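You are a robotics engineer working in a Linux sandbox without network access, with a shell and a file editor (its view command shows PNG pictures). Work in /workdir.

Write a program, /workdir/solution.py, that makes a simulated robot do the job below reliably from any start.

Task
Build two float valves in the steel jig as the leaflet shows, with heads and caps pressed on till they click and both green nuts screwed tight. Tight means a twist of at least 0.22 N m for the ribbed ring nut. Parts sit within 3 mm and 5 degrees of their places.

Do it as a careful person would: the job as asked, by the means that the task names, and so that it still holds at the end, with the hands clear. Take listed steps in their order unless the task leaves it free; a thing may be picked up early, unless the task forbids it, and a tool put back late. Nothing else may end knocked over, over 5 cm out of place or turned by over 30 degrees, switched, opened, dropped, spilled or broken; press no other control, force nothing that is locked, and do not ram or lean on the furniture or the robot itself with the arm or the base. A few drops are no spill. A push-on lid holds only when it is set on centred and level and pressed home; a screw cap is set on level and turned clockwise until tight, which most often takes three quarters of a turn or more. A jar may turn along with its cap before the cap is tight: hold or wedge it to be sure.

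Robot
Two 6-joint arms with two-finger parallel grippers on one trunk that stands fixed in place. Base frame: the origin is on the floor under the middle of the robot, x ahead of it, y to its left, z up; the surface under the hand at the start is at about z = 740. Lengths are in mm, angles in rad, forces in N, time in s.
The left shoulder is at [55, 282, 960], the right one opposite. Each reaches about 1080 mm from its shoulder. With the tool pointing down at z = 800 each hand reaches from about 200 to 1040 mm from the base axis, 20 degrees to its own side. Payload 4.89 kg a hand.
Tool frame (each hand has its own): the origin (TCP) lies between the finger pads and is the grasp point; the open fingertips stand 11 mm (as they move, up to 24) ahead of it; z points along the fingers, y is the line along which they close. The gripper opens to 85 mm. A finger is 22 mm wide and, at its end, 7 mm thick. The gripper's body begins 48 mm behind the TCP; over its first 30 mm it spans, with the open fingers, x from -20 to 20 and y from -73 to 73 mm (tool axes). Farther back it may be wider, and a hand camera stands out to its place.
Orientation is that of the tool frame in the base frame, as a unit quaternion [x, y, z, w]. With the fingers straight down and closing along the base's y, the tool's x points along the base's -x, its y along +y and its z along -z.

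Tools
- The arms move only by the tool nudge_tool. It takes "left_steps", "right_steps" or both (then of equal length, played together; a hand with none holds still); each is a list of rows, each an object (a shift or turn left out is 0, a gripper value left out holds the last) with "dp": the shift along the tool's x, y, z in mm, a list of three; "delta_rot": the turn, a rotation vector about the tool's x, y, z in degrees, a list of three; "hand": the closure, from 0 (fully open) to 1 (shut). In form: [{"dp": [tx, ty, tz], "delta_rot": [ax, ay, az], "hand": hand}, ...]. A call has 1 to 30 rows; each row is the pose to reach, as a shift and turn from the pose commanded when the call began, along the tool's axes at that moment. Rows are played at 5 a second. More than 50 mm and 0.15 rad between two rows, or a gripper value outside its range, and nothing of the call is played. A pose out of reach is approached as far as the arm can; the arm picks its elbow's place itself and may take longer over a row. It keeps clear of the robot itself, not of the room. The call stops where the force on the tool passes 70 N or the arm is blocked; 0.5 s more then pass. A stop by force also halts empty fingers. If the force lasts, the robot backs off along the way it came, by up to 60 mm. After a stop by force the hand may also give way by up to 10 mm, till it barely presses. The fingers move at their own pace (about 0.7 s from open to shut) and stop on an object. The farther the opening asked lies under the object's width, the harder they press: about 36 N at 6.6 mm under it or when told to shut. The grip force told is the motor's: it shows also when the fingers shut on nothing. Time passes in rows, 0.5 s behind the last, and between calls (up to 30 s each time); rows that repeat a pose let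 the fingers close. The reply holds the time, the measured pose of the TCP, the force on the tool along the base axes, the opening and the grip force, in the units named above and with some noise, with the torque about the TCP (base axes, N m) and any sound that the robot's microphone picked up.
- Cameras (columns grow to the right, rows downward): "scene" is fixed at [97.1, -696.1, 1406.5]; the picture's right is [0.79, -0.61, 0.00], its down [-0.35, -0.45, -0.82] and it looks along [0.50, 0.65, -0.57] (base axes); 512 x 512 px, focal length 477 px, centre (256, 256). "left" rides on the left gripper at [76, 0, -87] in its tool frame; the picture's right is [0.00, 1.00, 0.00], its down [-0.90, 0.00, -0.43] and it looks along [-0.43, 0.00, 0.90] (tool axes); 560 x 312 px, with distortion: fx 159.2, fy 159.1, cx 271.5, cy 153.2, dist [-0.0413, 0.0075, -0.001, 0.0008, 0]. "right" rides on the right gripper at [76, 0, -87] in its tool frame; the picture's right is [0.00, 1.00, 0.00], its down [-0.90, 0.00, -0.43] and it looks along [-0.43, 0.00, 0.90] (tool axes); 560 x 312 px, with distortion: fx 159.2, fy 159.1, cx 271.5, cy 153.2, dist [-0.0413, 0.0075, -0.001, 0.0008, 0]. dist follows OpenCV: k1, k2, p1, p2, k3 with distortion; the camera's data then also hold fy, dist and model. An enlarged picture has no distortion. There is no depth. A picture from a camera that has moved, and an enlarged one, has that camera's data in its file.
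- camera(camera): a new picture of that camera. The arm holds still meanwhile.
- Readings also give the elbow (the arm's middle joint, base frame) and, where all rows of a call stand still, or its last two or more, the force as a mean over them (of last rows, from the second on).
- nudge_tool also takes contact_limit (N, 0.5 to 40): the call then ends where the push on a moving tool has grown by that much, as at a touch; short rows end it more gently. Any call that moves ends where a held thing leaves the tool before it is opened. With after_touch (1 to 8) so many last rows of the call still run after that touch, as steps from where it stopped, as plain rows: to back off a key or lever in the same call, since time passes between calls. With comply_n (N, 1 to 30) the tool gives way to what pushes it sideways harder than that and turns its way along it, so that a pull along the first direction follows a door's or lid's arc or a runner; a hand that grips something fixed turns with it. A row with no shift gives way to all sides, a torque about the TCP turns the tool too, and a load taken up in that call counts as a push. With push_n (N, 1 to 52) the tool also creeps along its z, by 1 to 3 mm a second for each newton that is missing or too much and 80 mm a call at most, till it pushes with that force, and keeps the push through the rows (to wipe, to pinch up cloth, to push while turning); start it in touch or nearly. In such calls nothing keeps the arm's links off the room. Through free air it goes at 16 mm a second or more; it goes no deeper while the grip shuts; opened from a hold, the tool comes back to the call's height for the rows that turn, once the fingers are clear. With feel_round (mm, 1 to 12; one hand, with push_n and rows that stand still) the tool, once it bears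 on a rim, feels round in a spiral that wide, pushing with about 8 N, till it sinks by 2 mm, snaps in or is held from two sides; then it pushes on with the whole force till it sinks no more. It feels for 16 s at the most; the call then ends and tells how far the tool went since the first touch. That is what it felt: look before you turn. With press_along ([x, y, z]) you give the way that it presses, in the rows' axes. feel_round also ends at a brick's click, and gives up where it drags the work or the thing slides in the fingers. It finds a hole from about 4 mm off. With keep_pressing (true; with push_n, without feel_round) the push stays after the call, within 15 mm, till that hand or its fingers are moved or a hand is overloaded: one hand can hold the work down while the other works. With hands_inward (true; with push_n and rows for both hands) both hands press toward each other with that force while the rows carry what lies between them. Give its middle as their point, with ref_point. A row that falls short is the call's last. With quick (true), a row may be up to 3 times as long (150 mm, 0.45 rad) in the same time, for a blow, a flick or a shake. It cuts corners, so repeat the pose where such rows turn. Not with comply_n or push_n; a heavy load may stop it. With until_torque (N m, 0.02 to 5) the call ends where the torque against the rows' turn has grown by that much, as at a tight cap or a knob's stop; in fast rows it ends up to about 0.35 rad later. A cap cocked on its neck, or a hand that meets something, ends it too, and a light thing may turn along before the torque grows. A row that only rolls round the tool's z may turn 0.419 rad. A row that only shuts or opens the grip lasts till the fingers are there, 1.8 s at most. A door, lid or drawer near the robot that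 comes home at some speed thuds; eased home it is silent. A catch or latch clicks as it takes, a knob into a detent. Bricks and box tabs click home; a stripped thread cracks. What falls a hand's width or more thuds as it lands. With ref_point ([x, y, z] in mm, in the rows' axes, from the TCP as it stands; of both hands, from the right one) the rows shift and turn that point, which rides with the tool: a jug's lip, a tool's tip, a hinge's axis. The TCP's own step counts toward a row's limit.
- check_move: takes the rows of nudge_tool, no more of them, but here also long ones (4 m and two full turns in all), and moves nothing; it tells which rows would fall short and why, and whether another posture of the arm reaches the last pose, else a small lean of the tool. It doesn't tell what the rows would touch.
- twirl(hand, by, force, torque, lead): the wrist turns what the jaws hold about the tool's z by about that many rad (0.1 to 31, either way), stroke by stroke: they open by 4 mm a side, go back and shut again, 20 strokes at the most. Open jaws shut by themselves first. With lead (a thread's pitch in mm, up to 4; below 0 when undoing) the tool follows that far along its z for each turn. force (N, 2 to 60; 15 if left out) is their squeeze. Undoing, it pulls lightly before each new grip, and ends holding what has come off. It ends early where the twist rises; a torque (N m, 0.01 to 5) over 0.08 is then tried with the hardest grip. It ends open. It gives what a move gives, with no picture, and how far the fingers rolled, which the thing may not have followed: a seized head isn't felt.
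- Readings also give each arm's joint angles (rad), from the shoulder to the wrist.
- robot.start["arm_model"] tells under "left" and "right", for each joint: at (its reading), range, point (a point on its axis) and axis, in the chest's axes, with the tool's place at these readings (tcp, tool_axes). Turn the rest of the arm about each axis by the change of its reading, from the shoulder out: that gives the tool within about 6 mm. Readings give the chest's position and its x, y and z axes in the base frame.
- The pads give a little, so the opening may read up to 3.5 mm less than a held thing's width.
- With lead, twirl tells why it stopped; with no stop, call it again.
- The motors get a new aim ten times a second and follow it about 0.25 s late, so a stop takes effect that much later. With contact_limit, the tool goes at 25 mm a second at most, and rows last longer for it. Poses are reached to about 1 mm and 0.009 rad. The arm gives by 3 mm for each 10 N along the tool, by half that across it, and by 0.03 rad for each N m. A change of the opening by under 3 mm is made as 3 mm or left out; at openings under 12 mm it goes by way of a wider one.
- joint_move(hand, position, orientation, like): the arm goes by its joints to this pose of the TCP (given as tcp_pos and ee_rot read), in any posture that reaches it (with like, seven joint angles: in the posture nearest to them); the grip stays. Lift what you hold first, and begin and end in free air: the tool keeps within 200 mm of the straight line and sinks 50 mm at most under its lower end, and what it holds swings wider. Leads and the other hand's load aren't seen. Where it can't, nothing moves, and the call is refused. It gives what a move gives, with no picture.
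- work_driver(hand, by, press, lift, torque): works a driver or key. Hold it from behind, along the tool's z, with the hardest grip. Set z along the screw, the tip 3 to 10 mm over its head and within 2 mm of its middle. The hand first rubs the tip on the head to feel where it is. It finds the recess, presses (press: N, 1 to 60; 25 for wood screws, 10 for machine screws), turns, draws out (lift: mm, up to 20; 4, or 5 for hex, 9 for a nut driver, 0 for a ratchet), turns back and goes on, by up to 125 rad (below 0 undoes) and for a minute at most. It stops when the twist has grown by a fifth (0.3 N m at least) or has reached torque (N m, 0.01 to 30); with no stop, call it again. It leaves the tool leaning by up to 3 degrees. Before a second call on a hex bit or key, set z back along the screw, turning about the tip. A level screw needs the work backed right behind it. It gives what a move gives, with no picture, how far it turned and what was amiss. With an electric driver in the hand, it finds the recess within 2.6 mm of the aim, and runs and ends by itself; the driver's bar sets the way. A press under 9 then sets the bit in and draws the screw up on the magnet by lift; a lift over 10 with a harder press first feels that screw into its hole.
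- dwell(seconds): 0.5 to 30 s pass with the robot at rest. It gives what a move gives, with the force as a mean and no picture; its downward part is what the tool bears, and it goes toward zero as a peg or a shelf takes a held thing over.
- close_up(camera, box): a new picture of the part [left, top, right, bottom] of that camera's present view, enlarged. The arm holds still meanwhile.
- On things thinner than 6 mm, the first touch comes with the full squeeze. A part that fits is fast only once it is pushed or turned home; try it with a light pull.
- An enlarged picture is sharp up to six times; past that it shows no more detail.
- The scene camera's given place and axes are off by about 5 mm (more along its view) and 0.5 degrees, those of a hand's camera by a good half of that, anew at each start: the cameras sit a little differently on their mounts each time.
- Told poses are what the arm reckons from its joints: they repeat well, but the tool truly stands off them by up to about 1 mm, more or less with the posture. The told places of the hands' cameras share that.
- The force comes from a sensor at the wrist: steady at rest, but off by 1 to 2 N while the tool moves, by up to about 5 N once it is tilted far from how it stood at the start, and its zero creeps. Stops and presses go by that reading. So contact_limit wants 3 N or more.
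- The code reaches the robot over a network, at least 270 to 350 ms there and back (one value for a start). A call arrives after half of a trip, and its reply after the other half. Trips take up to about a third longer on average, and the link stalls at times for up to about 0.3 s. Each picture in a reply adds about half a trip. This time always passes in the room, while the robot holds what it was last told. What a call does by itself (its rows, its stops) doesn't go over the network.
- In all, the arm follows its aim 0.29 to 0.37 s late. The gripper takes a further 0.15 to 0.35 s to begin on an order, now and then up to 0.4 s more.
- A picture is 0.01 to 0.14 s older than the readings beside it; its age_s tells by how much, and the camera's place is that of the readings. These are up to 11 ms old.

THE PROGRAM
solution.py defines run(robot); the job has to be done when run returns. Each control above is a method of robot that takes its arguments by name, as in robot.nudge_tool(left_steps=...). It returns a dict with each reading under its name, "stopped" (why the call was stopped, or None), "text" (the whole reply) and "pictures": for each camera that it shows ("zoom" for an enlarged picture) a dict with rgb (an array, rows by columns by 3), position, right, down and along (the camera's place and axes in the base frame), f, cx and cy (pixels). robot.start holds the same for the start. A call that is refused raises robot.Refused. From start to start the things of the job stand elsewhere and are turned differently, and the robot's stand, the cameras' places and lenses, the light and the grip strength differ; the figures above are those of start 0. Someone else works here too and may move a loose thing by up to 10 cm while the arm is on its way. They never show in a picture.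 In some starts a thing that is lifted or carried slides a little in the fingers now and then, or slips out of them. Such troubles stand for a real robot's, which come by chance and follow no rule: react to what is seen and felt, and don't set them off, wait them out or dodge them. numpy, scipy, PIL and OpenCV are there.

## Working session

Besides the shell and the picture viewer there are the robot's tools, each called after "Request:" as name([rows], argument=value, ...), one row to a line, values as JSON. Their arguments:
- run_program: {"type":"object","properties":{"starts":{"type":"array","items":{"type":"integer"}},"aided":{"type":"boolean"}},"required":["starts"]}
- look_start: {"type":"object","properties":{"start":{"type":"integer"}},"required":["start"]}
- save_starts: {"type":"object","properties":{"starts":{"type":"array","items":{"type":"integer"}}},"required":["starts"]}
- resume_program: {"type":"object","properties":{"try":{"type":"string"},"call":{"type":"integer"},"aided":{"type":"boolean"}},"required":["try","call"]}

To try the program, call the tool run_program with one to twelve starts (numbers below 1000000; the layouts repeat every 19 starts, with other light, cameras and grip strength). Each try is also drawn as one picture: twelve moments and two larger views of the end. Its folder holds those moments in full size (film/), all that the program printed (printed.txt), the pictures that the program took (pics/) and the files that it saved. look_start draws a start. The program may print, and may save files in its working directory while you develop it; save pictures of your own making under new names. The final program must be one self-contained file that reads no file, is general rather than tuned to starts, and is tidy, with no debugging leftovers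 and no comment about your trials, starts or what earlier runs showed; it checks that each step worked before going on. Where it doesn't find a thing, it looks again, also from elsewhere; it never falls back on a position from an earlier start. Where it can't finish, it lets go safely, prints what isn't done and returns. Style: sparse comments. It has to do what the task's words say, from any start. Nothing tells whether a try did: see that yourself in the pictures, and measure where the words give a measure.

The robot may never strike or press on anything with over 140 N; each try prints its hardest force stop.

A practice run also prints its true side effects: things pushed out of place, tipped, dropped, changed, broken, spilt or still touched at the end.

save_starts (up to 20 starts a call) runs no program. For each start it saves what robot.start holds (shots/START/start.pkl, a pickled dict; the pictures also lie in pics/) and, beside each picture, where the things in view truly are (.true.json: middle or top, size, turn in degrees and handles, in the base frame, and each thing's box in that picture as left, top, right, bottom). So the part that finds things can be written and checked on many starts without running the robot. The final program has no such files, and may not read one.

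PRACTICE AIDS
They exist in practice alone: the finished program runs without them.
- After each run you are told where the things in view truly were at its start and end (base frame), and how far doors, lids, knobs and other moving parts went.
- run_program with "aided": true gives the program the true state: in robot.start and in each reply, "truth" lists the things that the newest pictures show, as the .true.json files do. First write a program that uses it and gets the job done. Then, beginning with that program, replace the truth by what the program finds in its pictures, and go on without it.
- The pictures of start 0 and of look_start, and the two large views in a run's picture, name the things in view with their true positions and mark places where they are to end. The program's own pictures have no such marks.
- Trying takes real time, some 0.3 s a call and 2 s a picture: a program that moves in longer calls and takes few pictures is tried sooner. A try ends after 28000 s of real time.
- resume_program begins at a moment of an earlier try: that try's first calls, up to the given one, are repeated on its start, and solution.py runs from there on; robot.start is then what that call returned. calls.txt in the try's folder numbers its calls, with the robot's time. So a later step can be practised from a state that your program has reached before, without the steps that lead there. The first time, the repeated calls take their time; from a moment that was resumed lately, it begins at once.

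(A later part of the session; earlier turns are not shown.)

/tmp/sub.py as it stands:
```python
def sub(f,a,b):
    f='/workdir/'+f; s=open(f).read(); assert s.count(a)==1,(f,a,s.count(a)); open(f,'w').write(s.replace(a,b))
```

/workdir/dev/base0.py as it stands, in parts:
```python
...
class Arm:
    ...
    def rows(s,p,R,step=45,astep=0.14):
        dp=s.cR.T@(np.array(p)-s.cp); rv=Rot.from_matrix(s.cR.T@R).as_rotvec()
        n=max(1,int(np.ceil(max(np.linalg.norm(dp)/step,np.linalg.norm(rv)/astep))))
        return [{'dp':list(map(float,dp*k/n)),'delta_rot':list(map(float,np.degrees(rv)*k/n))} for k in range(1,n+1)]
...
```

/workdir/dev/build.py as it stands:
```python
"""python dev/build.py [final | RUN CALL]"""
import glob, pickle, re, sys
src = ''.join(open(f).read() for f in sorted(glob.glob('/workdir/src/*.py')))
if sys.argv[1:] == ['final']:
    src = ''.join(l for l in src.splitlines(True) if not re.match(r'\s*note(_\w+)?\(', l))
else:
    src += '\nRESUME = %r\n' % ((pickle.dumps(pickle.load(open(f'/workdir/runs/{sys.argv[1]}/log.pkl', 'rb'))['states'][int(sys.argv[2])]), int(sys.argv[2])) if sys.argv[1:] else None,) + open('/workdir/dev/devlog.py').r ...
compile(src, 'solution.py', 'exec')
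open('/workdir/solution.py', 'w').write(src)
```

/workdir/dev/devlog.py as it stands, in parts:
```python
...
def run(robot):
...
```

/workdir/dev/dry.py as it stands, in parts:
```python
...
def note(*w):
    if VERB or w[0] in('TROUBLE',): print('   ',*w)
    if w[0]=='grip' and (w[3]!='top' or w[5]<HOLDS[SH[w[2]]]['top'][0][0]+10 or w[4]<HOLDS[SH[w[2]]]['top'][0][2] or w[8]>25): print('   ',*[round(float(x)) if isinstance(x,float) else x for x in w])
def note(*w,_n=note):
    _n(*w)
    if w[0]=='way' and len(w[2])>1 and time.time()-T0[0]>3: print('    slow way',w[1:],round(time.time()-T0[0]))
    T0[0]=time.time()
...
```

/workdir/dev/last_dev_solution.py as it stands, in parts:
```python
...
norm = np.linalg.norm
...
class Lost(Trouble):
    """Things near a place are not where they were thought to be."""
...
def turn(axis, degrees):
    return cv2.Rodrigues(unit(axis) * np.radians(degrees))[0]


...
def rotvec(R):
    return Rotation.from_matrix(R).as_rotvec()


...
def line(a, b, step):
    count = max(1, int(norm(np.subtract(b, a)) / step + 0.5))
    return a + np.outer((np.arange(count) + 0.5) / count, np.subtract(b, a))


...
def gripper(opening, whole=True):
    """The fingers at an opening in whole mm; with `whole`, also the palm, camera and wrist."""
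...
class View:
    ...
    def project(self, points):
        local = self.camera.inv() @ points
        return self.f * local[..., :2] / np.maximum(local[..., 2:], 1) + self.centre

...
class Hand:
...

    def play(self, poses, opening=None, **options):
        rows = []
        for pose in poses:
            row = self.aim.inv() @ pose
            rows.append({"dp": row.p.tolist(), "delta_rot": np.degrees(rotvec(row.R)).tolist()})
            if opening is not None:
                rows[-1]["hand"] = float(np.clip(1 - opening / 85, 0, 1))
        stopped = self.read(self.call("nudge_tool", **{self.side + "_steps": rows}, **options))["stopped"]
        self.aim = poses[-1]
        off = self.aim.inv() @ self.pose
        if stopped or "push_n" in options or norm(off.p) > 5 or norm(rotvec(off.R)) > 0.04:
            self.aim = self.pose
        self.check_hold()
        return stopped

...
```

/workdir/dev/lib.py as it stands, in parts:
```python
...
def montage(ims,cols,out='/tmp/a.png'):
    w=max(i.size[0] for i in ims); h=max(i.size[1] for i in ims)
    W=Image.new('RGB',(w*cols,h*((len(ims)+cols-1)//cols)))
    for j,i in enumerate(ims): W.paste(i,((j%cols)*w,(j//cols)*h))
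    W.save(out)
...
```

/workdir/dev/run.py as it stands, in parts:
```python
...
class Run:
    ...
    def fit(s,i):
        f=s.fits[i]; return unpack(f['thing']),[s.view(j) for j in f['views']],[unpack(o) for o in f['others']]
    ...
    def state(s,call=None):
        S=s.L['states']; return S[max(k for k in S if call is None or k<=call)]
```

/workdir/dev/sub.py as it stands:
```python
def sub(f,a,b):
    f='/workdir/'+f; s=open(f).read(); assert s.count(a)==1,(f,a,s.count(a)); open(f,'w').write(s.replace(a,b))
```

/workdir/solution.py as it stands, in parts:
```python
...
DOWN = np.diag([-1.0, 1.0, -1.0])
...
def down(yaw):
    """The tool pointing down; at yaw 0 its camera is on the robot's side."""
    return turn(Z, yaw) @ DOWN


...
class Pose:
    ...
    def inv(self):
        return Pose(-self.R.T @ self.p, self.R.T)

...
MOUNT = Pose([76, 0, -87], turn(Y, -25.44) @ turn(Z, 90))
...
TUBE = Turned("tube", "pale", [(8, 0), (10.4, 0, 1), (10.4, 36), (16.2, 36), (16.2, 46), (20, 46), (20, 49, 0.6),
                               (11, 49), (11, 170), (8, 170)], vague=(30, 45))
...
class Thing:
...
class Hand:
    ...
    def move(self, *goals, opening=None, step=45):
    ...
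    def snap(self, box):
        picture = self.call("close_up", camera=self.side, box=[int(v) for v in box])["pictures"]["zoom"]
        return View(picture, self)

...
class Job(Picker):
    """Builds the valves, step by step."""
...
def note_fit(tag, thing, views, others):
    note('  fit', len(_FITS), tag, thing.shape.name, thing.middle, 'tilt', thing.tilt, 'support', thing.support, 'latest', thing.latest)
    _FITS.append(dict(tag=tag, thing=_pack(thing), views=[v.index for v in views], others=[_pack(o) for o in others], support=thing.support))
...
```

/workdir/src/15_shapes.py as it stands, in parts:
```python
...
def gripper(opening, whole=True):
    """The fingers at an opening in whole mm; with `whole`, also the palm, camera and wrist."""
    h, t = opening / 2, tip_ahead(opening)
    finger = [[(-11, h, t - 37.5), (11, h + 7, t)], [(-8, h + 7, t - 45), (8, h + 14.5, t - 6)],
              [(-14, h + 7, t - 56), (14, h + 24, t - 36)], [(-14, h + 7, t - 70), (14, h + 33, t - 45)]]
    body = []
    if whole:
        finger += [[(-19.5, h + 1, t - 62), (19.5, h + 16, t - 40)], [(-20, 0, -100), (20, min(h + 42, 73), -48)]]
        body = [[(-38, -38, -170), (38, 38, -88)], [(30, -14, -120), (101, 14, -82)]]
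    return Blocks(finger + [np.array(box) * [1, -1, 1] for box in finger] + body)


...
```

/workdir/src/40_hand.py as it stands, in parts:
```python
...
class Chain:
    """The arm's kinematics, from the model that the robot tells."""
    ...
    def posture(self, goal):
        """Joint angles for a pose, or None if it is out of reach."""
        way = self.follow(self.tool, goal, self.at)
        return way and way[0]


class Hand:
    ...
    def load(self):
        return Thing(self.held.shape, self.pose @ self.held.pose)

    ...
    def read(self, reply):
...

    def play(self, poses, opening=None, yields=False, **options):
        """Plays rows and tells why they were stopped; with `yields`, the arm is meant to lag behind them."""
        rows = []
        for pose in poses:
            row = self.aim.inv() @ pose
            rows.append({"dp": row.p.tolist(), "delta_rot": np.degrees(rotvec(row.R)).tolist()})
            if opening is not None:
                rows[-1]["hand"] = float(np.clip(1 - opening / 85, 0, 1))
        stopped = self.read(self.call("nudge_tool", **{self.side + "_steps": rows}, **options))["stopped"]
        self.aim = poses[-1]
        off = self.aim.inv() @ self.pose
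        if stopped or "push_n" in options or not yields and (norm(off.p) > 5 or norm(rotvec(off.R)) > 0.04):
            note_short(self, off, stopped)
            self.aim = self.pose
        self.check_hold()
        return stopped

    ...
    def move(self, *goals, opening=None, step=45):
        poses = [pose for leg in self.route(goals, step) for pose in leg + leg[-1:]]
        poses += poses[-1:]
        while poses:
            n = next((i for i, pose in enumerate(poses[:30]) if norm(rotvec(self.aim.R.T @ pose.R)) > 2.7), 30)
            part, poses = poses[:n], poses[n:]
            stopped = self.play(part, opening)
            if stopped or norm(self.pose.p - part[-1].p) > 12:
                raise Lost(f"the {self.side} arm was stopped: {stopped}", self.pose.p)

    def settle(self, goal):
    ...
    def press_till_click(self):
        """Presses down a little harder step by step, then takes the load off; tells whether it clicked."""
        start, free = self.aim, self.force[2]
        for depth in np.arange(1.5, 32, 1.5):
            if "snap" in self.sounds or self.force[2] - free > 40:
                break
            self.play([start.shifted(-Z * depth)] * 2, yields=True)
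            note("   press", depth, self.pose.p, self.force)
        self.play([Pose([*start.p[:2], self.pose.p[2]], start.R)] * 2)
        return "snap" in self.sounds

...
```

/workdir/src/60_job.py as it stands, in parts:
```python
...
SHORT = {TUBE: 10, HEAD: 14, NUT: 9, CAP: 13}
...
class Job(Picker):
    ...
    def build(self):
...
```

```bash
cd /workdir && python - <<'EOF'
import pickle
L=pickle.load(open('runs/010_start14/log.pkl','rb'))
for i,l in enumerate(L): print(i,{k:(v if k!='pic' else (v['rgb'].shape, [round(x) for x in v['position']])) for k,v in l.items() if k in('tag','side','pic')}, list(l.keys()) if i==0 else '')
EOF
ls runs/033_start8/pics | head -5; ls runs/033_start8/film
```

```text
0 {'pic': ((312, 560, 3), [617, -35, 916]), 'tag': 'jigL', 'side': 'right'} ['pic', 'tag', 'side', 'p', 'R', 'opening']
1 {'pic': ((312, 560, 3), [617, -35, 916]), 'tag': 'jigR', 'side': 'right'} 
2 {'pic': ((312, 560, 3), [617, -35, 916]), 'tag': 'jig', 'side': 'right'} 
3 {'pic': ((312, 560, 3), [618, -35, 1015]), 'tag': 'jigL', 'side': 'right'} 
4 {'pic': ((312, 560, 3), [618, -35, 1015]), 'tag': 'jigR', 'side': 'right'} 
5 {'pic': ((312, 560, 3), [618, -35, 1015]), 'tag': 'jig', 'side': 'right'} 
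6 {'pic': ((312, 560, 3), [631, -55, 935]), 'tag': 'jigL', 'side': 'right'} 
7 {'pic': ((312, 560, 3), [631, -55, 935]), 'tag': 'jigR', 'side': 'right'} 
8 {'pic': ((312, 560, 3), [631, -55, 935]), 'tag': 'jig', 'side': 'right'} 
9 {'pic': ((312, 560, 3), [632, -15, 936]), 'tag': 'jigL', 'side': 'right'} 
10 {'pic': ((312, 560, 3), [632, -15, 936]), 'tag': 'jigR', 'side': 'right'} 
11 {'pic': ((312, 560, 3), [632, -15, 936]), 'tag': 'jig', 'side': 'right'} 
12 {'pic': ((312, 560, 3), [652, -52, 955]), 'tag': 'jigL', 'side': 'right'} 
13 {'pic': ((312, 560, 3), [652, -52, 955]), 'tag': 'jigR', 'side': 'right'} 
14 {'pic': ((312, 560, 3), [652, -52, 955]), 'tag': 'jig', 'side': 'right'} 
15 {'pic': ((312, 560, 3), [683, -34, 930]), 'tag': 'jigL', 'side': 'right'} 
16 {'pic': ((312, 560, 3), [683, -34, 930]), 'tag': 'jigR', 'side': 'right'} 
17 {'pic': ((312, 560, 3), [683, -34, 930]), 'tag': 'jig', 'side': 'right'} 
18 {'pic': ((312, 560, 3), [618, -98, 922]), 'tag': 'jigL', 'side': 'right'} 
19 {'pic': ((312, 560, 3), [618, -98, 922]), 'tag': 'jigR', 'side': 'right'} 
20 {'pic': ((312, 560, 3), [618, -98, 922]), 'tag': 'jig', 'side': 'right'} 
21 {'pic': ((312, 560, 3), [618, 28, 922]), 'tag': 'jigL', 'side': 'right'} 
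22 {'pic': ((312, 560, 3), [618, 28, 922]), 'tag': 'jigR', 'side': 'right'} 
23 {'pic': ((312, 560, 3), [618, 28, 922]), 'tag': 'jig', 'side': 'right'} 
24 {'pic': ((312, 560, 3), [523, -34, 1117]), 'tag': 'leaf', 'side': 'right'} 
25 {'pic': ((312, 560, 3), [629, -35, 1153]), 'tag': 'leaf', 'side': 'right'} 
26 {'pic': ((312, 560, 3), [798, -326, 1168]), 'tag': 'leaf', 'side': 'right'} 
27 {'pic': ((312, 560, 3), [618, -35, 916]), 'tag': 'jigL', 'side': 'left'} 
28 {'pic': ((312, 560, 3), [618, -35, 916]), 'tag': 'jigR', 'side': 'left'} 
29 {'pic': ((312, 560, 3), [618, -35, 916]), 'tag': 'jig', 'side': 'left'} 
30 {'pic': ((312, 560, 3), [618, -35, 1016]), 'tag': 'jigL', 'side': 'left'} 
31 {'pic': ((312, 560, 3), [618, -35, 1016]), 'tag': 'jigR', 'side': 'left'} 
32 {'pic': ((312, 560, 3), [618, -35, 1016]), 'tag': 'jig', 'side': 'left'} 
33 {'pic': ((312, 560, 3), [631, -55, 935]), 'tag': 'jigL', 'side': 'left'} 
34 {'pic': ((312, 560, 3), [631, -55, 936]), 'tag': 'jigR', 'side': 'left'} 
35 {'pic': ((312, 560, 3), [631, -55, 936]), 'tag': 'jig', 'side': 'left'} 
36 {'pic': ((312, 560, 3), [631, -15, 936]), 'tag': 'jigL', 'side': 'left'} 
37 {'pic': ((312, 560, 3), [631, -15, 936]), 'tag': 'jigR', 'side': 'left'} 
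38 {'pic': ((312, 560, 3), [631, -15, 936]), 'tag': 'jig', 'side': 'left'} 
39 {'pic': ((312, 560, 3), [653, -18, 956]), 'tag': 'jigL', 'side': 'left'} 
40 {'pic': ((312, 560, 3), [652, -18, 956]), 'tag': 'jigR', 'side': 'left'} 
41 {'pic': ((312, 560, 3), [652, -18, 956]), 'tag': 'jig', 'side': 'left'} 
42 {'pic': ((312, 560, 3), [683, -34, 930]), 'tag': 'jigL', 'side': 'left'} 
43 {'pic': ((312, 560, 3), [683, -34, 930]), 'tag': 'jigR', 'side': 'left'} 
44 {'pic': ((312, 560, 3), [683, -34, 930]), 'tag': 'jig', 'side': 'left'} 
45 {'pic': ((312, 560, 3), [617, -98, 922]), 'tag': 'jigL', 'side': 'left'} 
46 {'pic': ((312, 560, 3), [617, -98, 922]), 'tag': 'jigR', 'side': 'left'} 
47 {'pic': ((312, 560, 3), [617, -98, 922]), 'tag': 'jig', 'side': 'left'} 
48 {'pic': ((312, 560, 3), [618, 29, 922]), 'tag': 'jigL', 'side': 'left'} 
49 {'pic': ((312, 560, 3), [618, 29, 922]), 'tag': 'jigR', 'side': 'left'} 
50 {'pic': ((312, 560, 3), [618, 29, 922]), 'tag': 'jig', 'side': 'left'} 
51 {'pic': ((312, 560, 3), [523, -35, 1118]), 'tag': 'leaf', 'side': 'left'} 
52 {'pic': ((312, 560, 3), [628, -34, 1153]), 'tag': 'leaf', 'side': 'left'} 
53 {'pic': ((312, 560, 3), [799, 326, 1168]), 'tag': 'leaf', 'side': 'left'} 
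54 {'pic': ((312, 560, 3), [599, 261, 1325]), 'tag': 'gripper', 'side': 'left'} 
55 {'pic': ((312, 560, 3), [599, 261, 1326]), 'tag': 'gripper', 'side': 'left'} 
56 {'pic': ((312, 560, 3), [599, 261, 1326]), 'tag': 'gripper', 'side': 'left'} 
57 {'pic': ((312, 560, 3), [496, -366, 924]), 'tag': 'cap_top', 'side': 'right'} 
58 {'pic': ((312, 560, 3), [496, -366, 864]), 'tag': 'cap_held', 'side': 'right'} 
59 {'pic': ((312, 560, 3), [599, 84, 1149]), 'tag': 'cap_side', 'side': 'left'} 
60 {'pic': ((312, 560, 3), [599, 122, 1087]), 'tag': 'cap_under', 'side': 'left'} 
61 {'pic': ((312, 560, 3), [639, -278, 922]), 'tag': 'nut_top', 'side': 'right'} 
62 {'pic': ((312, 560, 3), [640, -279, 863]), 'tag': 'nut_held', 'side': 'right'} 
63 {'pic': ((312, 560, 3), [599, 84, 1148]), 'tag': 'nut_side', 'side': 'left'} 
64 {'pic': ((312, 560, 3), [599, 122, 1088]), 'tag': 'nut_under', 'side': 'left'} 
65 {'pic': ((312, 560, 3), [782, 323, 1053]), 'tag': 'holderT', 'side': 'left'} 
66 {'pic': ((312, 560, 3), [739, 383, 1052]), 'tag': 'holderT', 'side': 'left'} 
67 {'pic': ((312, 560, 3), [739, 264, 1053]), 'tag': 'holderT', 'side': 'left'} 
68 {'pic': ((312, 560, 3), [584, 151, 987]), 'tag': 'holderF', 'side': 'left'} 
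69 {'pic': ((312, 560, 3), [558, 188, 986]), 'tag': 'holderF', 'side': 'left'} 
70 {'pic': ((312, 560, 3), [557, 113, 987]), 'tag': 'holderF', 'side': 'left'} 
71 {'pic': ((312, 560, 3), [585, 329, 967]), 'tag': 'ped', 'side': 'left'} 
72 {'pic': ((312, 560, 3), [558, 366, 967]), 'tag': 'ped', 'side': 'left'} 
73 {'pic': ((312, 560, 3), [558, 291, 967]), 'tag': 'ped', 'side': 'left'} 
409_zoom.json
409_zoom.png
412_zoom.json
412_zoom.png
418_zoom.json
00_0s.png
01_26s.png
02_64s.png
03_85s.png
04_108s.png
05_180s.png
06_226s.png
07_316s.png
08_392s.png
09_488s.png
10_671s.png
11_734s.png
```

```bash
cd /workdir && python dev/build.py && cat >> solution.py <<'EOF'
def _run(robot):
    job = Job(robot); L, R = job.hands
    L.move(Pose([600, 200, 980], DOWN))
    cam = Pose([600, -160, 1120], np.array([[1., 0, 0], [0, 0, -1], [0, 1, 0]]).T)
    tool = cam @ MOUNT.inv()
    R.move(Pose([560, -300, 1080], DOWN), tool)
    for yaw in (0, 90, 45, -90):
        L.move(Pose([600, 200, 980], down(yaw)), opening=30)
        v = R.snap([215, 75, 330, 235])
        note_fit('g', Thing(TUBE, L.pose), [v], [])
EOF
```

```text
(no output)
```

Request:
run_program(starts=[0])

```text
start 0: the program ran to its end; ended at 2 s after 1 calls; force stops 0; side effects: none; picture: runs/034_start0/film.png
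truly, at the start (base frame, mm): riser tube middle [718.0, 323.0, 833.0], turned -90.0 degrees; height collar middle [610.0, 253.0, 758.0], turned -67.0 degrees; float guard middle [718.0, 238.0, 764.0], turned -90.0 degrees; ring float middle [718.0, 150.0, 771.0], turned -90.0 degrees; inlet filter middle [507.0, 111.0, 768.0], turned 148.0 degrees; rubber diaphragm middle [562.0, 351.0, 753.0], turned -36.0 degrees; pilot insert middle [545.0, 266.0, 759.0], turned -90.0 degrees; riser tube middle [747.0, -244.0, 831.0], turned -41.0 degrees; height collar middle [648.0, -301.0, 758.0], turned -90.0 degrees; float guard middle [718.0, -312.0, 764.0], turned -90.0 degrees; ring float middle [750.0, -385.0, 771.0], turned 115.0 degrees; inlet filter middle [503.0, -280.0, 768.0], turned 92.0 degrees; rubber diaphragm middle [497.0, -219.0, 753.0], turned -171.0 degrees; pilot insert middle [545.0, -284.0, 759.0], turned -90.0 degrees; spout head middle [630.0, 156.0, 772.0], turned -90.0 degrees; ribbed ring nut middle [630.0, 320.0, 754.0], turned -90.0 degrees
truly, at the end (base frame, mm): riser tube middle [718.0, 323.0, 833.0], turned -90.0 degrees; height collar middle [610.0, 253.0, 758.0], turned -67.0 degrees; float guard middle [718.0, 238.0, 764.0], turned -90.0 degrees; ring float middle [718.0, 150.0, 771.0], turned -90.0 degrees; inlet filter middle [507.0, 111.0, 768.0], turned 148.0 degrees; rubber diaphragm middle [562.0, 351.0, 753.0], turned -36.0 degrees; pilot insert middle [545.0, 266.0, 759.0], turned -90.0 degrees; riser tube middle [747.0, -244.0, 831.0], turned -41.0 degrees; height collar middle [648.0, -301.0, 758.0], turned -90.0 degrees; float guard middle [718.0, -312.0, 764.0], turned -90.0 degrees; ring float middle [750.0, -385.0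, 771.0], turned 115.0 degrees; inlet filter middle [503.0, -280.0, 768.0], turned 92.0 degrees; rubber diaphragm middle [497.0, -219.0, 753.0], turned -171.0 degrees; pilot insert middle [545.0, -284.0, 759.0], turned -90.0 degrees; spout head middle [630.0, 156.0, 772.0], turned -90.0 degrees; ribbed ring nut middle [630.0, 320.0, 754.0], turned -90.0 degrees
ERR OutOfReach("the right arm can't reach [ 600.  -49. 1089.]")
```

```bash
cd /workdir && cat runs/034_start0/log.txt | tail -8; cat > /tmp/g.py <<'EOF'
exec(open('/workdir/dev/run.py').read())
R=Run('034_start0'); ims=[]
for i in range(len(R.fits)):
    t,V,O=R.fit(i); v=V[0]; z=2.6
    im=Image.fromarray(np.clip(v.rgb*1.6,0,255).astype(np.uint8)).resize((int(v.size[0]*z),int(v.size[1]*z)),Image.BICUBIC); d=ImageDraw.Draw(im)
    g=gripper(30)
    for c,h in zip(g.centres,g.halves):
        C=np.array([[a,b,e] for a in(-1,1) for b in(-1,1) for e in(-1,1)])
        P=(v.project(t.pose@(c+C*h))+.5)*z
        for a in range(8):
            for b in range(a):
                if np.abs(C[a]-C[b]).sum()==2: d.line([*P[a],*P[b]],fill=(255,0,255))
    c=v.project(t.pose@[0,0,-110])*z
    ims.append(im.crop((c[0]-240,0,c[0]+240,im.size[1])))
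montage(ims,4)
EOF
python /tmp/g.py
```

```text
  File "solution.py", line 1102, in move
    poses = [pose for leg in self.route(goals, step) for pose in leg + leg[-1:]]
                             ~~~~~~~~~~^^^^^^^^^^^^^
  File "solution.py", line 1091, in route
    raise OutOfReach(f"the {self.side} arm can't reach {goal.p.round()}")
<run_path>.OutOfReach: the right arm can't reach [ 600.  -49. 1089.]

[1 2s] END cpu 0.01 real 0.49 MB 86Traceback (most recent call last):
  File "/tmp/g.py", line 15, in <module>
    montage(ims,4)
    ~~~~~~~^^^^^^^
  File "<string>", line 29, in montage
ValueError: max() iterable argument is empty
```

View /tmp/a.png

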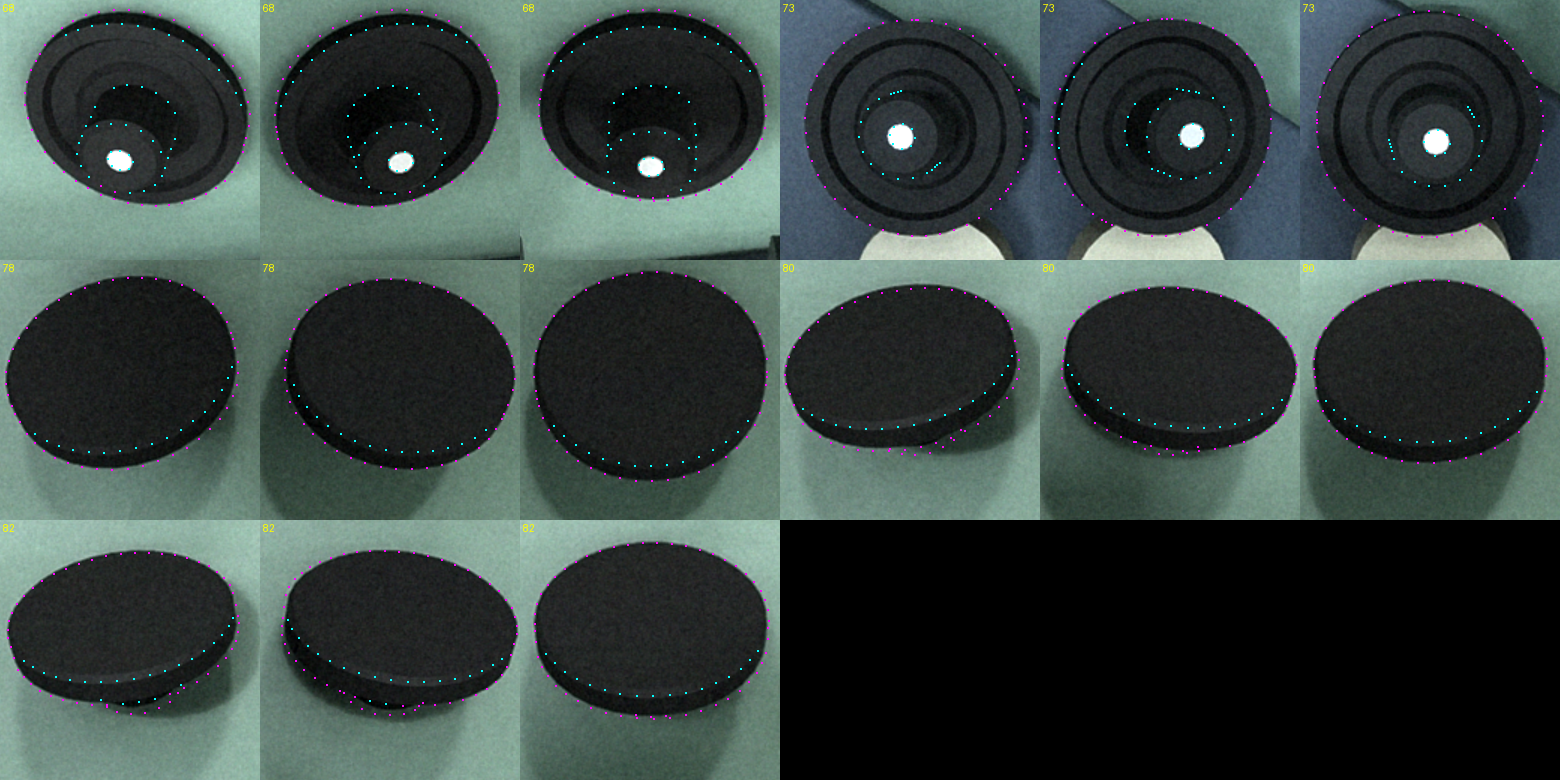

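```bash
cd /workdir && cat > /tmp/g0.py <<'EOF'
exec(open('/workdir/dev/run.py').read())
st=Run('025_start8').state()['start']
cr,cl=Chain(st,'right'),Chain(st,'left')
for yaw in (30,45,60):
  for pitch in (0,-10,-25):
    for d in (270,):
      # tool horizontal, camera on top or below
      for roll in (0,180):
        R=turn(Z,yaw)@turn(Y,-90-pitch)@DOWN@turn(Z,roll)
        cam=Pose([0,0,0],R)@MOUNT
        p=np.array([700,120,1080])-d*cam.axis-cam.p
        q=cr.posture(Pose(p,R))
        print(yaw,pitch,roll,p.round(),cam.axis,q is not None)
EOF
python /tmp/g0.py
```

```text
30 0 0 [ 564.   42. 1040.] [0.78 0.45 0.43] True
30 0 180 [ 564.   42. 1120.] [ 0.78  0.45 -0.43] False
30 -10 0 [ 560.   39. 1068.] [0.83 0.48 0.27] True
30 -10 180 [ 572.   46. 1147.] [ 0.71  0.41 -0.58] False
30 -25 0 [ 562.   40. 1110.] [0.87 0.5  0.01] True
30 -25 180 [ 592.   57. 1183.] [ 0.55  0.32 -0.77] False
45 0 0 [ 589.    9. 1040.] [0.64 0.64 0.43] True
45 0 180 [ 589.    9. 1120.] [ 0.64  0.64 -0.43] False
45 -10 0 [ 586.    6. 1068.] [0.68 0.68 0.27] True
45 -10 180 [ 596.   16. 1147.] [ 0.58  0.58 -0.58] False
45 -25 0 [ 588.    8. 1110.] [0.71 0.71 0.01] True
45 -25 180 [ 611.   31. 1183.] [ 0.45  0.45 -0.77] True
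60 0 0 [ 622.  -16. 1040.] [0.45 0.78 0.43] True
60 0 180 [ 622.  -16. 1120.] [ 0.45  0.78 -0.43] False
60 -10 0 [ 619.  -20. 1068.] [0.48 0.83 0.27] True
60 -10 180 [ 626.   -8. 1147.] [ 0.41  0.71 -0.58] True
60 -25 0 [ 620.  -18. 1110.] [0.5  0.87 0.01] True
60 -25 180 [ 637.   12. 1183.] [ 0.32  0.55 -0.77] True
```

```bash
cd /workdir && python dev/build.py && cat >> solution.py <<'EOF'
def _run(robot):
    job = Job(robot); L, R = job.hands
    L.move(Pose([700, 120, 980], DOWN))
    tool = Pose([560, -20, 1110], turn(Z, 45) @ turn(Y, -65) @ DOWN)
    R.move(Pose([560, -200, 1110], tool.R), tool)
    for yaw in (-45, 0, 45, 135):
        L.move(Pose([700, 120, 980], down(yaw)), opening=30)
        v = R.snap([215, 75, 330, 235])
        note_fit('g', Thing(TUBE, L.pose), [v], [])
EOF
```

```text
(no output)
```

Request:
run_program(starts=[0])

```text
start 0: the program ran to its end; ended at 17 s after 10 calls; force stops 0; side effects: none; picture: runs/035_start0/film.png
truly, at the start (base frame, mm): riser tube middle [718.0, 323.0, 833.0], turned -90.0 degrees; height collar middle [610.0, 253.0, 758.0], turned -67.0 degrees; float guard middle [718.0, 238.0, 764.0], turned -90.0 degrees; ring float middle [718.0, 150.0, 771.0], turned -90.0 degrees; inlet filter middle [507.0, 111.0, 768.0], turned 148.0 degrees; rubber diaphragm middle [562.0, 351.0, 753.0], turned -36.0 degrees; pilot insert middle [545.0, 266.0, 759.0], turned -90.0 degrees; riser tube middle [747.0, -244.0, 831.0], turned -41.0 degrees; height collar middle [648.0, -301.0, 758.0], turned -90.0 degrees; float guard middle [718.0, -312.0, 764.0], turned -90.0 degrees; ring float middle [750.0, -385.0, 771.0], turned 115.0 degrees; inlet filter middle [503.0, -280.0, 768.0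], turned 92.0 degrees; rubber diaphragm middle [497.0, -219.0, 753.0], turned -171.0 degrees; pilot insert middle [545.0, -284.0, 759.0], turned -90.0 degrees; spout head middle [630.0, 156.0, 772.0], turned -90.0 degrees; ribbed ring nut middle [630.0, 320.0, 754.0], turned -90.0 degrees
truly, at the end (base frame, mm): riser tube middle [718.0, 323.0, 833.0], turned -90.0 degrees; height collar middle [610.0, 253.0, 758.0], turned -67.0 degrees; float guard middle [718.0, 238.0, 764.0], turned -90.0 degrees; ring float middle [718.0, 150.0, 771.0], turned -90.0 degrees; inlet filter middle [507.0, 111.0, 768.0], turned 148.0 degrees; rubber diaphragm middle [562.0, 351.0, 753.0], turned -36.0 degrees; pilot insert middle [545.0, 266.0, 759.0], turned -90.0 degrees; riser tube middle [747.0, -244.0, 831.0], turned -41.0 degrees; height collar middle [648.0, -301.0, 758.0], turned -90.0 degrees; float guard middle [718.0, -312.0, 764.0], turned -90.0 degrees; ring float middle [750.0, -385.0, 771.0], turned 115.0 degrees; inlet filter middle [503.0, -280.0, 768.0], turned 92.0 degrees; rubber diaphragm middle [497.0, -219.0, 753.0], turned -171.0 degrees; pilot insert middle [545.0, -284.0, 759.0], turned -90.0 degrees; spout head middle [630.0, 156.0, 772.0], turned -90.0 degrees; ribbed ring nut middle [630.0, 320.0, 754.0], turned -90.0 degrees
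```

```bash
cd /workdir && cat runs/035_start0/log.txt | tail -8; sed -i 's/034_start0/035_start0/' /tmp/g.py; python /tmp/g.py
```

```text
[4 8s]   fit 0 g tube [699.8 120.  894.9] tilt 180.0 support 0 latest 0
[6 11s]   fit 1 g tube [699.8 120.  894.9] tilt 180.0 support 0 latest 0
[8 13s]   fit 2 g tube [700.  119.9 894.9] tilt 179.89 support 0 latest 0
[10 16s]   fit 3 g tube [699.7 119.9 895. ] tilt 179.89 support 0 latest 0
[10 16s] END cpu 0.06 real 5.44 MB 89
```

View /tmp/a.png

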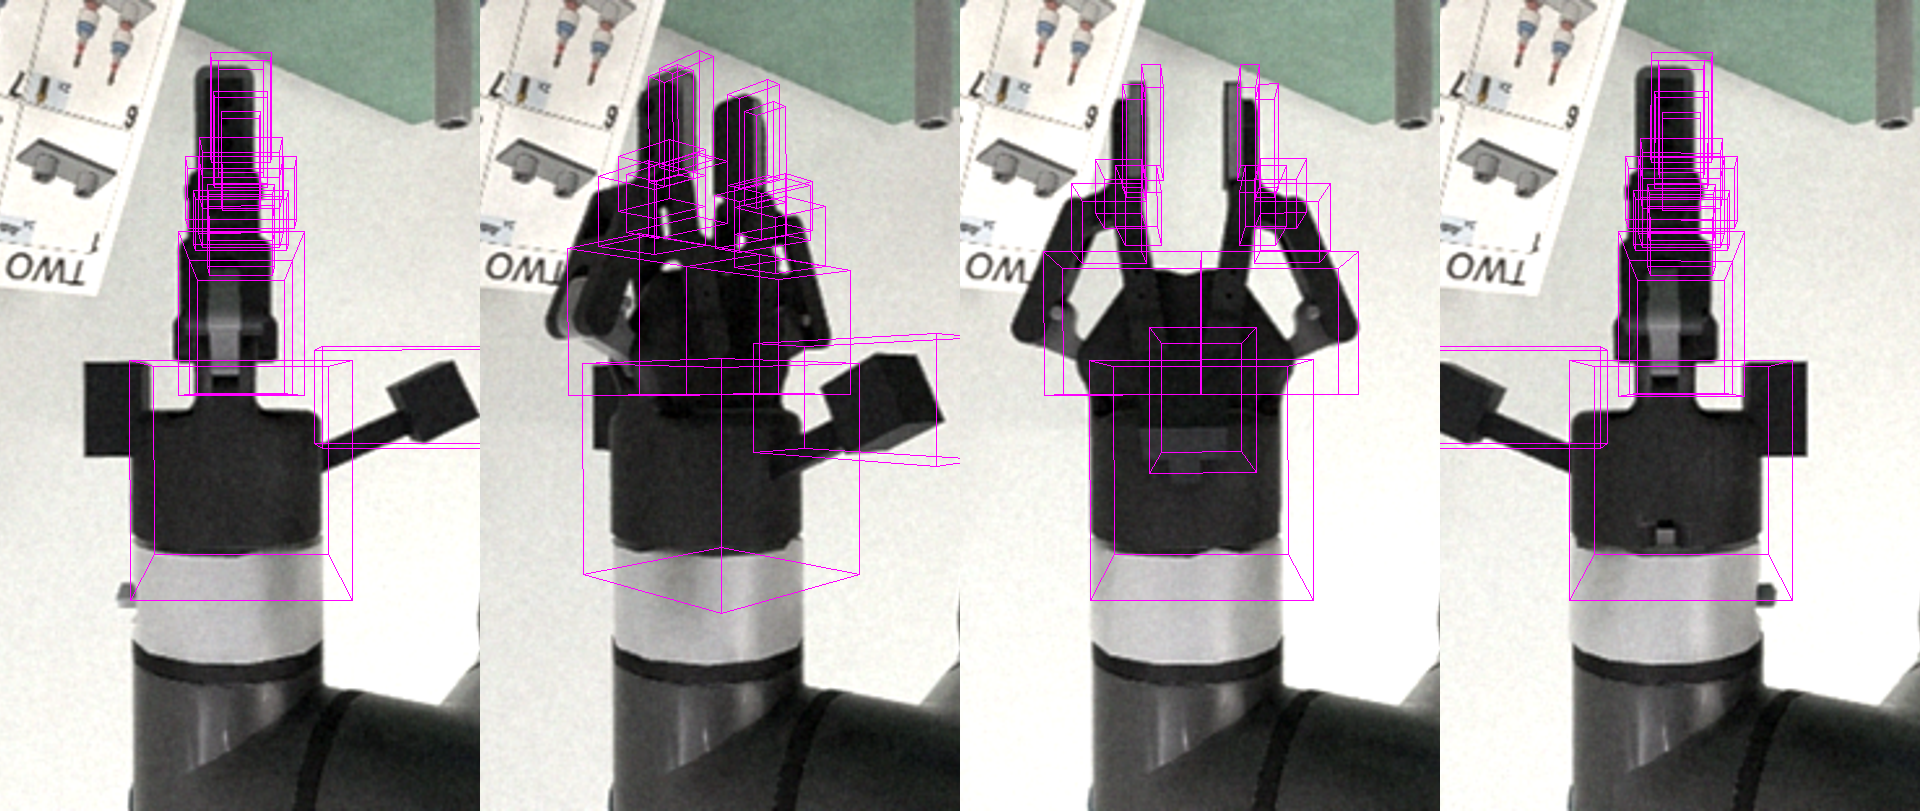

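```bash
cd /workdir && cat > /tmp/e.py <<'EOF'
exec(open('/workdir/dev/sub.py').read())
sub('src/15_shapes.py', '''        finger += [[(-19.5, h + 1, t - 62), (19.5, h + 16, t - 40)], [(-20, 0, -100), (20, min(h + 42, 73), -48)]]
        body = [[(-38, -38, -170), (38, 38, -88)], [(30, -14, -120), (101, 14, -82)]]''',
'''        finger += [[(-19.5, h + 1, t - 62), (19.5, h + 16, t - 40)], [(-14, h + 7, -58), (14, 51 + h / 2, -34)]]
        body = [[(-20, -45, -100), (20, 45, -48)], [(-20, -73, -88), (20, 73, -56)], [(-38, -38, -175), (38, 38, -88)],
                [(-58, -17, -122), (101, 17, -80)]]''')
sub('src/40_hand.py', '''    def play(self, poses, opening=None, yields=False, **options):
        """Plays rows and tells why they were stopped; with `yields`, the arm is meant to lag behind them."""
''', '''    def play(self, poses, opening=None, **options):
        """Plays rows and tells why they were stopped."""
''')
sub('src/40_hand.py', '''        if stopped or "push_n" in options or not yields and (norm(off.p) > 5 or norm(rotvec(off.R)) > 0.04):
''', '''        astray = (norm(off.p) > 5 or norm(rotvec(off.R)) > 0.04) and norm(self.force) < 8
        if stopped or astray or "push_n" in options:
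''')
sub('src/40_hand.py', ''' * 2, yields=True)''', ''' * 2)''')
sub('src/40_hand.py', '''            part, poses = poses[:n], poses[n:]
            stopped = self.play(part, opening)
            if stopped or norm(self.pose.p - part[-1].p) > 12:
                raise Lost(f"the {self.side} arm was stopped: {stopped}", self.pose.p)
''', '''            start, part, poses = self.aim, poses[:n], poses[n:]
            stopped = self.play(part, opening)
            pressed = not stopped and norm(self.force) > 14
            if stopped or pressed or norm(self.pose.p - part[-1].p) > 12:
                note("    BLOCKED", self.side, self.pose.p, part[-1].p, self.force, self.torque)
                if pressed:
                    self.play([*part[::-1], start][:5])
                raise Lost(f"the {self.side} arm met something on its way", part[-1].p)
''')
EOF
python /tmp/e.py && cat dev/dryall.sh && sed -n 1,200p dev/dry.py | cut -c1-220
```

```text
cd /workdir; export OMP_NUM_THREADS=1 OPENBLAS_NUM_THREADS=1; python dev/dry.py 0 1 2 3 4 5 6 7 8 > /tmp/o1 2>&1 & python dev/dry.py 9 10 11 12 13 14 15 16 17 18 > /tmp/o2 2>&1; wait; cat /tmp/o1 /tmp/o2
"""kinematic dry run of the planner on detected layouts"""
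import sys; args=sys.argv[1:]
exec(open('/workdir/dev/lib.py').read())
VERB='-v' in args; args=[a for a in args if a!='-v']
def note(*w):
    if VERB or w[0] in('TROUBLE',): print('   ',*w)
    if w[0]=='grip' and (w[3]!='top' or w[5]<HOLDS[SH[w[2]]]['top'][0][0]+10 or w[4]<HOLDS[SH[w[2]]]['top'][0][2] or w[8]>25): print('   ',*[round(float(x)) if isinstance(x,float) else x for x in w])
def note(*w,_n=note):
    _n(*w)
    if w[0]=='way' and len(w[2])>1 and time.time()-T0[0]>3: print('    slow way',w[1:],round(time.time()-T0[0]))
    T0[0]=time.time()
T0=[time.time()]
def ok(thing,*a,**k):
    if sys._getframe(1).f_code.co_name=="read_spout": thing.pose=Pose(thing.pose.p,turn(Z,SP[0]))
    thing.support=thing.latest=1; thing.expected=100; return thing
fit=slide=find_again=spout_turned=ok
def plainness(t,*a): return -abs(wrap(t.yaw-SP[0]))*2
SP=[-90]
def best_fit(things,*a,**k): return ok(things[0])
Hand.look=Hand.snap=lambda s,*a: None
class Dry:
    width=0; Refused=KeyError
    def __init__(s,i):
        s.start=pickle.load(open(f'/workdir/shots/{i}/start.pkl','rb')); s.r=dict(s.start); s.rows=0; s.calls=0
        s.ch={k:Chain(s.start,k) for k in('left','right')}
    def nudge_tool(s,left_steps=None,right_steps=None,contact_limit=None,**o):
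        k='left' if left_steps else 'right'; rows=left_steps or right_steps; r=s.r; assert len(rows)<=30
        P=Pose(r[k+'_tcp_pos'],Rotation.from_quat(r[k+'_ee_rot']).as_matrix()); q=np.array(r[k+'_joint angles'])[Chain.JOINTS]
        r['heard']=None; r['stopped']=None; last=P; s.calls+=1; s.rows+=len(rows)+5
        if contact_limit and contact_limit>20: rows=rows[:1]; r['heard']='snap'
        for row in rows:
            T=P@Pose(row['dp'],spin(np.radians(row['delta_rot'])))
            assert norm(T.p-last.p)<50 and norm(rotvec(last.R.T@T.R))<0.419
            q=s.ch[k].solve(T,q); assert q is not None,T.p
            assert (q>s.ch[k].range[:,0]).all() and (q<s.ch[k].range[:,1]).all(),q
            last=T
            if 'hand' in row:
                w=85*(1-row['hand']); closing=sys._getframe(3).f_code.co_name=='jaws' and w<r[k+'_opening']
                r[k+'_opening']=(w+12 if w else 11) if closing else w; r[k+'_gripper_force']=35 if closing else 0
        r[k+'_tcp_pos']=last.p; r[k+'_ee_rot']=Rotation.from_matrix(last.R).as_quat(); a=np.zeros(7); a[Chain.JOINTS]=q; r[k+'_joint angles']=a
        return r
    def twirl(s,**k): return dict(s.r,**{'fingers rolled':18,'stopped':'torque asked'})
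for i in map(int,args):
    DRY=Dry(i); job=Job(DRY); F=pickle.load(open(f'/workdir/dev/fixed_{i}.pkl','rb'))
    job.jig=Pose(F['jig']); job.leaflet=Thing(LEAFLET,Pose(*F['leaf']))
    job.fixed=[job.leaflet,Thing(PLATE,job.jig@Pose([-60,0,-50]))]+[Thing(HOLDERS[k],Pose(p)) for k,p in F['holders']]
    job.valves=[Valve(h.side,Thing(SOCKET,job.jig@p)) for h,(_,p) in zip(job.hands,SOCKETS.members)]
    job.loose=[Thing(SH[n],Pose(p,R)) for n,p,R in pickle.load(open(f'/workdir/dev/found_{i}.pkl','rb'))]
    for t in job.loose:
        if t.tilt<7 or t.shape is DIAPHRAGM: t.pose=Pose([*t.middle[:2],752 if t.pose.p[2]>750 else MAT if t.pose.p[2]>743 else TABLE],turn(Z,heading(t.pose.R[:,0])))
    job.search=lambda p: None
    def nosurvey(*a): raise Trouble('survey')
    t0=time.time(); print('layout',i,job.jig.p)
    n=sum(len(job.sweep(h,[job.jig.p[:2]+[x,h.sign*y] for k,x in enumerate((-60,80,220)) for y in (110,270,430)[::(-1)**k]])) for h in job.hands)
    job.survey=nosurvey
    _rs=job.read_spout; cnt=[0]
    def rs(h,v,_rs=_rs,cnt=cnt):
        cnt[0]+=1; SP[0]=-102 if cnt[0]%2 else -90; return _rs(h,v)
    job.read_spout=rs
    try: job.build()
    except Trouble as e: print('   FAILED',e)
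    print('    views',n,'cpu %.0f'%(time.time()-t0),'calls',DRY.calls,'sim %.0f s'%(DRY.rows/5),'spouts',[round(job.spout_error(v.parts[HEAD])) for v in job.valves if HEAD in v.parts],flush=True)
```

```bash
cd /workdir && python - <<'EOF'
exec(open('/workdir/dev/sub.py').read())
sub('dev/dry.py', "if contact_limit and contact_limit>20: rows=rows[:1]; r['heard']='snap'", "if sys._getframe(3).f_code.co_name=='press_till_click': r['heard']='snap'")
EOF
time bash dev/dryall.sh
```

```text
layout 0 [610. -40. 800.]
    views 18 cpu 15 calls 418 sim 888 s spouts [0, 0]
layout 1 [660. -90. 800.]
    grip left tube side 9 35 [767.03 452.38 772.27] 90 5
    grip right filter side 6 26 [ 669.29 -519.43  767.09] -88 4
    views 18 cpu 16 calls 438 sim 943 s spouts [0, 0]
layout 2 [610. -40. 800.]
    grip left tube side 9 35 [908.25 341.45 772.36] 0 4
    grip right filter side 6 26 [ 466.65 -334.01  767.47] -159 5
    grip left head side 10 53 [666.95 365.98 780.14] 26 3
    views 18 cpu 16 calls 453 sim 983 s spouts [0, 0]
layout 3 [610. -40. 800.]
    grip right tube side 9 35 [ 819.9  -218.8   832.96] 0 33
    grip left head side 10 53 [592.35 116.77 779.9 ] 172 15
    slow way ('left', [array([581., 120., 923.]), array([581., 120., 923.]), array([485., -90., 960.])]) 19
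    grip right head side 10 55 [ 469.11 -116.43  970.22] 43 31
    grip left head top 13 53 [512.5  -37.59 957.06] 73 30
    views 18 cpu 38 calls 449 sim 972 s spouts [0, 0]
layout 4 [660. -40. 800.]
    grip right filter side 6 26 [ 540.85 -464.1   768.5 ] -108 2
    views 18 cpu 14 calls 431 sim 924 s spouts [0, 0]
layout 5 [660.  10. 800.]
    grip right filter side 6 26 [ 627.55 -409.    768.54] -91 5
    grip left filter side 6 26 [528.29 224.63 766.48] -169 7
    grip left head side 7 53 [693.9  149.02 775.95] -1 19
    grip right head top 9 53 [549.86   8.7  941.41] -99 0
    views 18 cpu 20 calls 448 sim 976 s spouts [0, 0]
layout 6 [610. -90. 800.]
    grip left tube side 9 35 [758.49 459.56 771.75] 93 5
    views 18 cpu 14 calls 429 sim 918 s spouts [0, 0]
layout 7 [610. -90. 800.]
    grip left filter side 4 26 [545.23  44.32 766.24] -103 7
    views 18 cpu 24 calls 427 sim 918 s spouts [0, 0]
layout 8 [660. -90. 800.]
    grip left filter side 6 26 [701.79  47.16 767.59] -90 4
    views 18 cpu 18 calls 427 sim 917 s spouts [0, 0]
layout 9 [610. -90. 800.]
    grip left tube side 9 35 [840.51 150.41 771.47] -41 9
    views 18 cpu 19 calls 427 sim 920 s spouts [0, 0]
layout 10 [610. -40. 800.]
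    grip left tube side 9 35 [907.54 327.54 770.91] -1 5
    grip left head side 10 55 [581.58 123.89 778.4 ] 163 22
    views 18 cpu 17 calls 440 sim 954 s spouts [0, 0]
layout 11 [660.  10. 800.]
    grip right tube side 9 35 [ 922.72 -178.63  773.26] 0 9
    views 18 cpu 17 calls 427 sim 914 s spouts [0, 0]
layout 12 [610. -40. 800.]
    grip right filter side 6 26 [ 574.17 -474.72  769.13] -78 2
    views 18 cpu 15 calls 429 sim 921 s spouts [0, 0]
layout 13 [710. -40. 800.]
    views 18 cpu 14 calls 420 sim 895 s spouts [0, 0]
layout 14 [610. -40. 800.]
    grip left head side 10 53 [654.4  156.68 779.71] 89 9
    views 18 cpu 16 calls 427 sim 919 s spouts [0, 0]
layout 15 [610. -90. 800.]
    grip left head side 10 53 [660.61 107.18 778.47] 83 18
    views 18 cpu 15 calls 427 sim 922 s spouts [0, 0]
layout 16 [660. -90. 800.]
    grip right filter side 6 26 [ 524.57 -310.1   766.3 ] 157 6
    grip left head side 7 55 [671.61  77.1  781.84] 50 1
    views 18 cpu 17 calls 442 sim 959 s spouts [0, 0]
layout 17 [660.  10. 800.]
    grip left tube side 9 35 [797.04 558.23 772.27] 89 6
    grip right tube side 9 35 [811.62 -74.99 771.18] 96 4
    grip left head side 10 53 [707.11 170.55 779.49] -39 7
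    views 18 cpu 18 calls 449 sim 974 s spouts [0, 0]
layout 18 [660. -90. 800.]
    grip left tube side 9 35 [783.96 464.57 773.5 ] 95 7
    views 18 cpu 14 calls 429 sim 920 s spouts [0, 0]
real	2m56.030s
user	5m36.236s
sys	0m0.534s
```

```bash
cd /workdir
cat > dev/sum.sh <<'EOF'
for d in /workdir/runs/$1_start*; do echo "== $(basename $d): $(tr '\n' ' ' < $d/printed.txt | cut -c1-200)"; grep "TROUBLE\|END\|BLOCKED\|SHORT\|Error\|thud\|crack" $d/log.txt | sed 's/array//g; s/  */ /g' | cut -c1-${W:-150}; done
EOF
python dev/build.py
```

```text
(no output)
```

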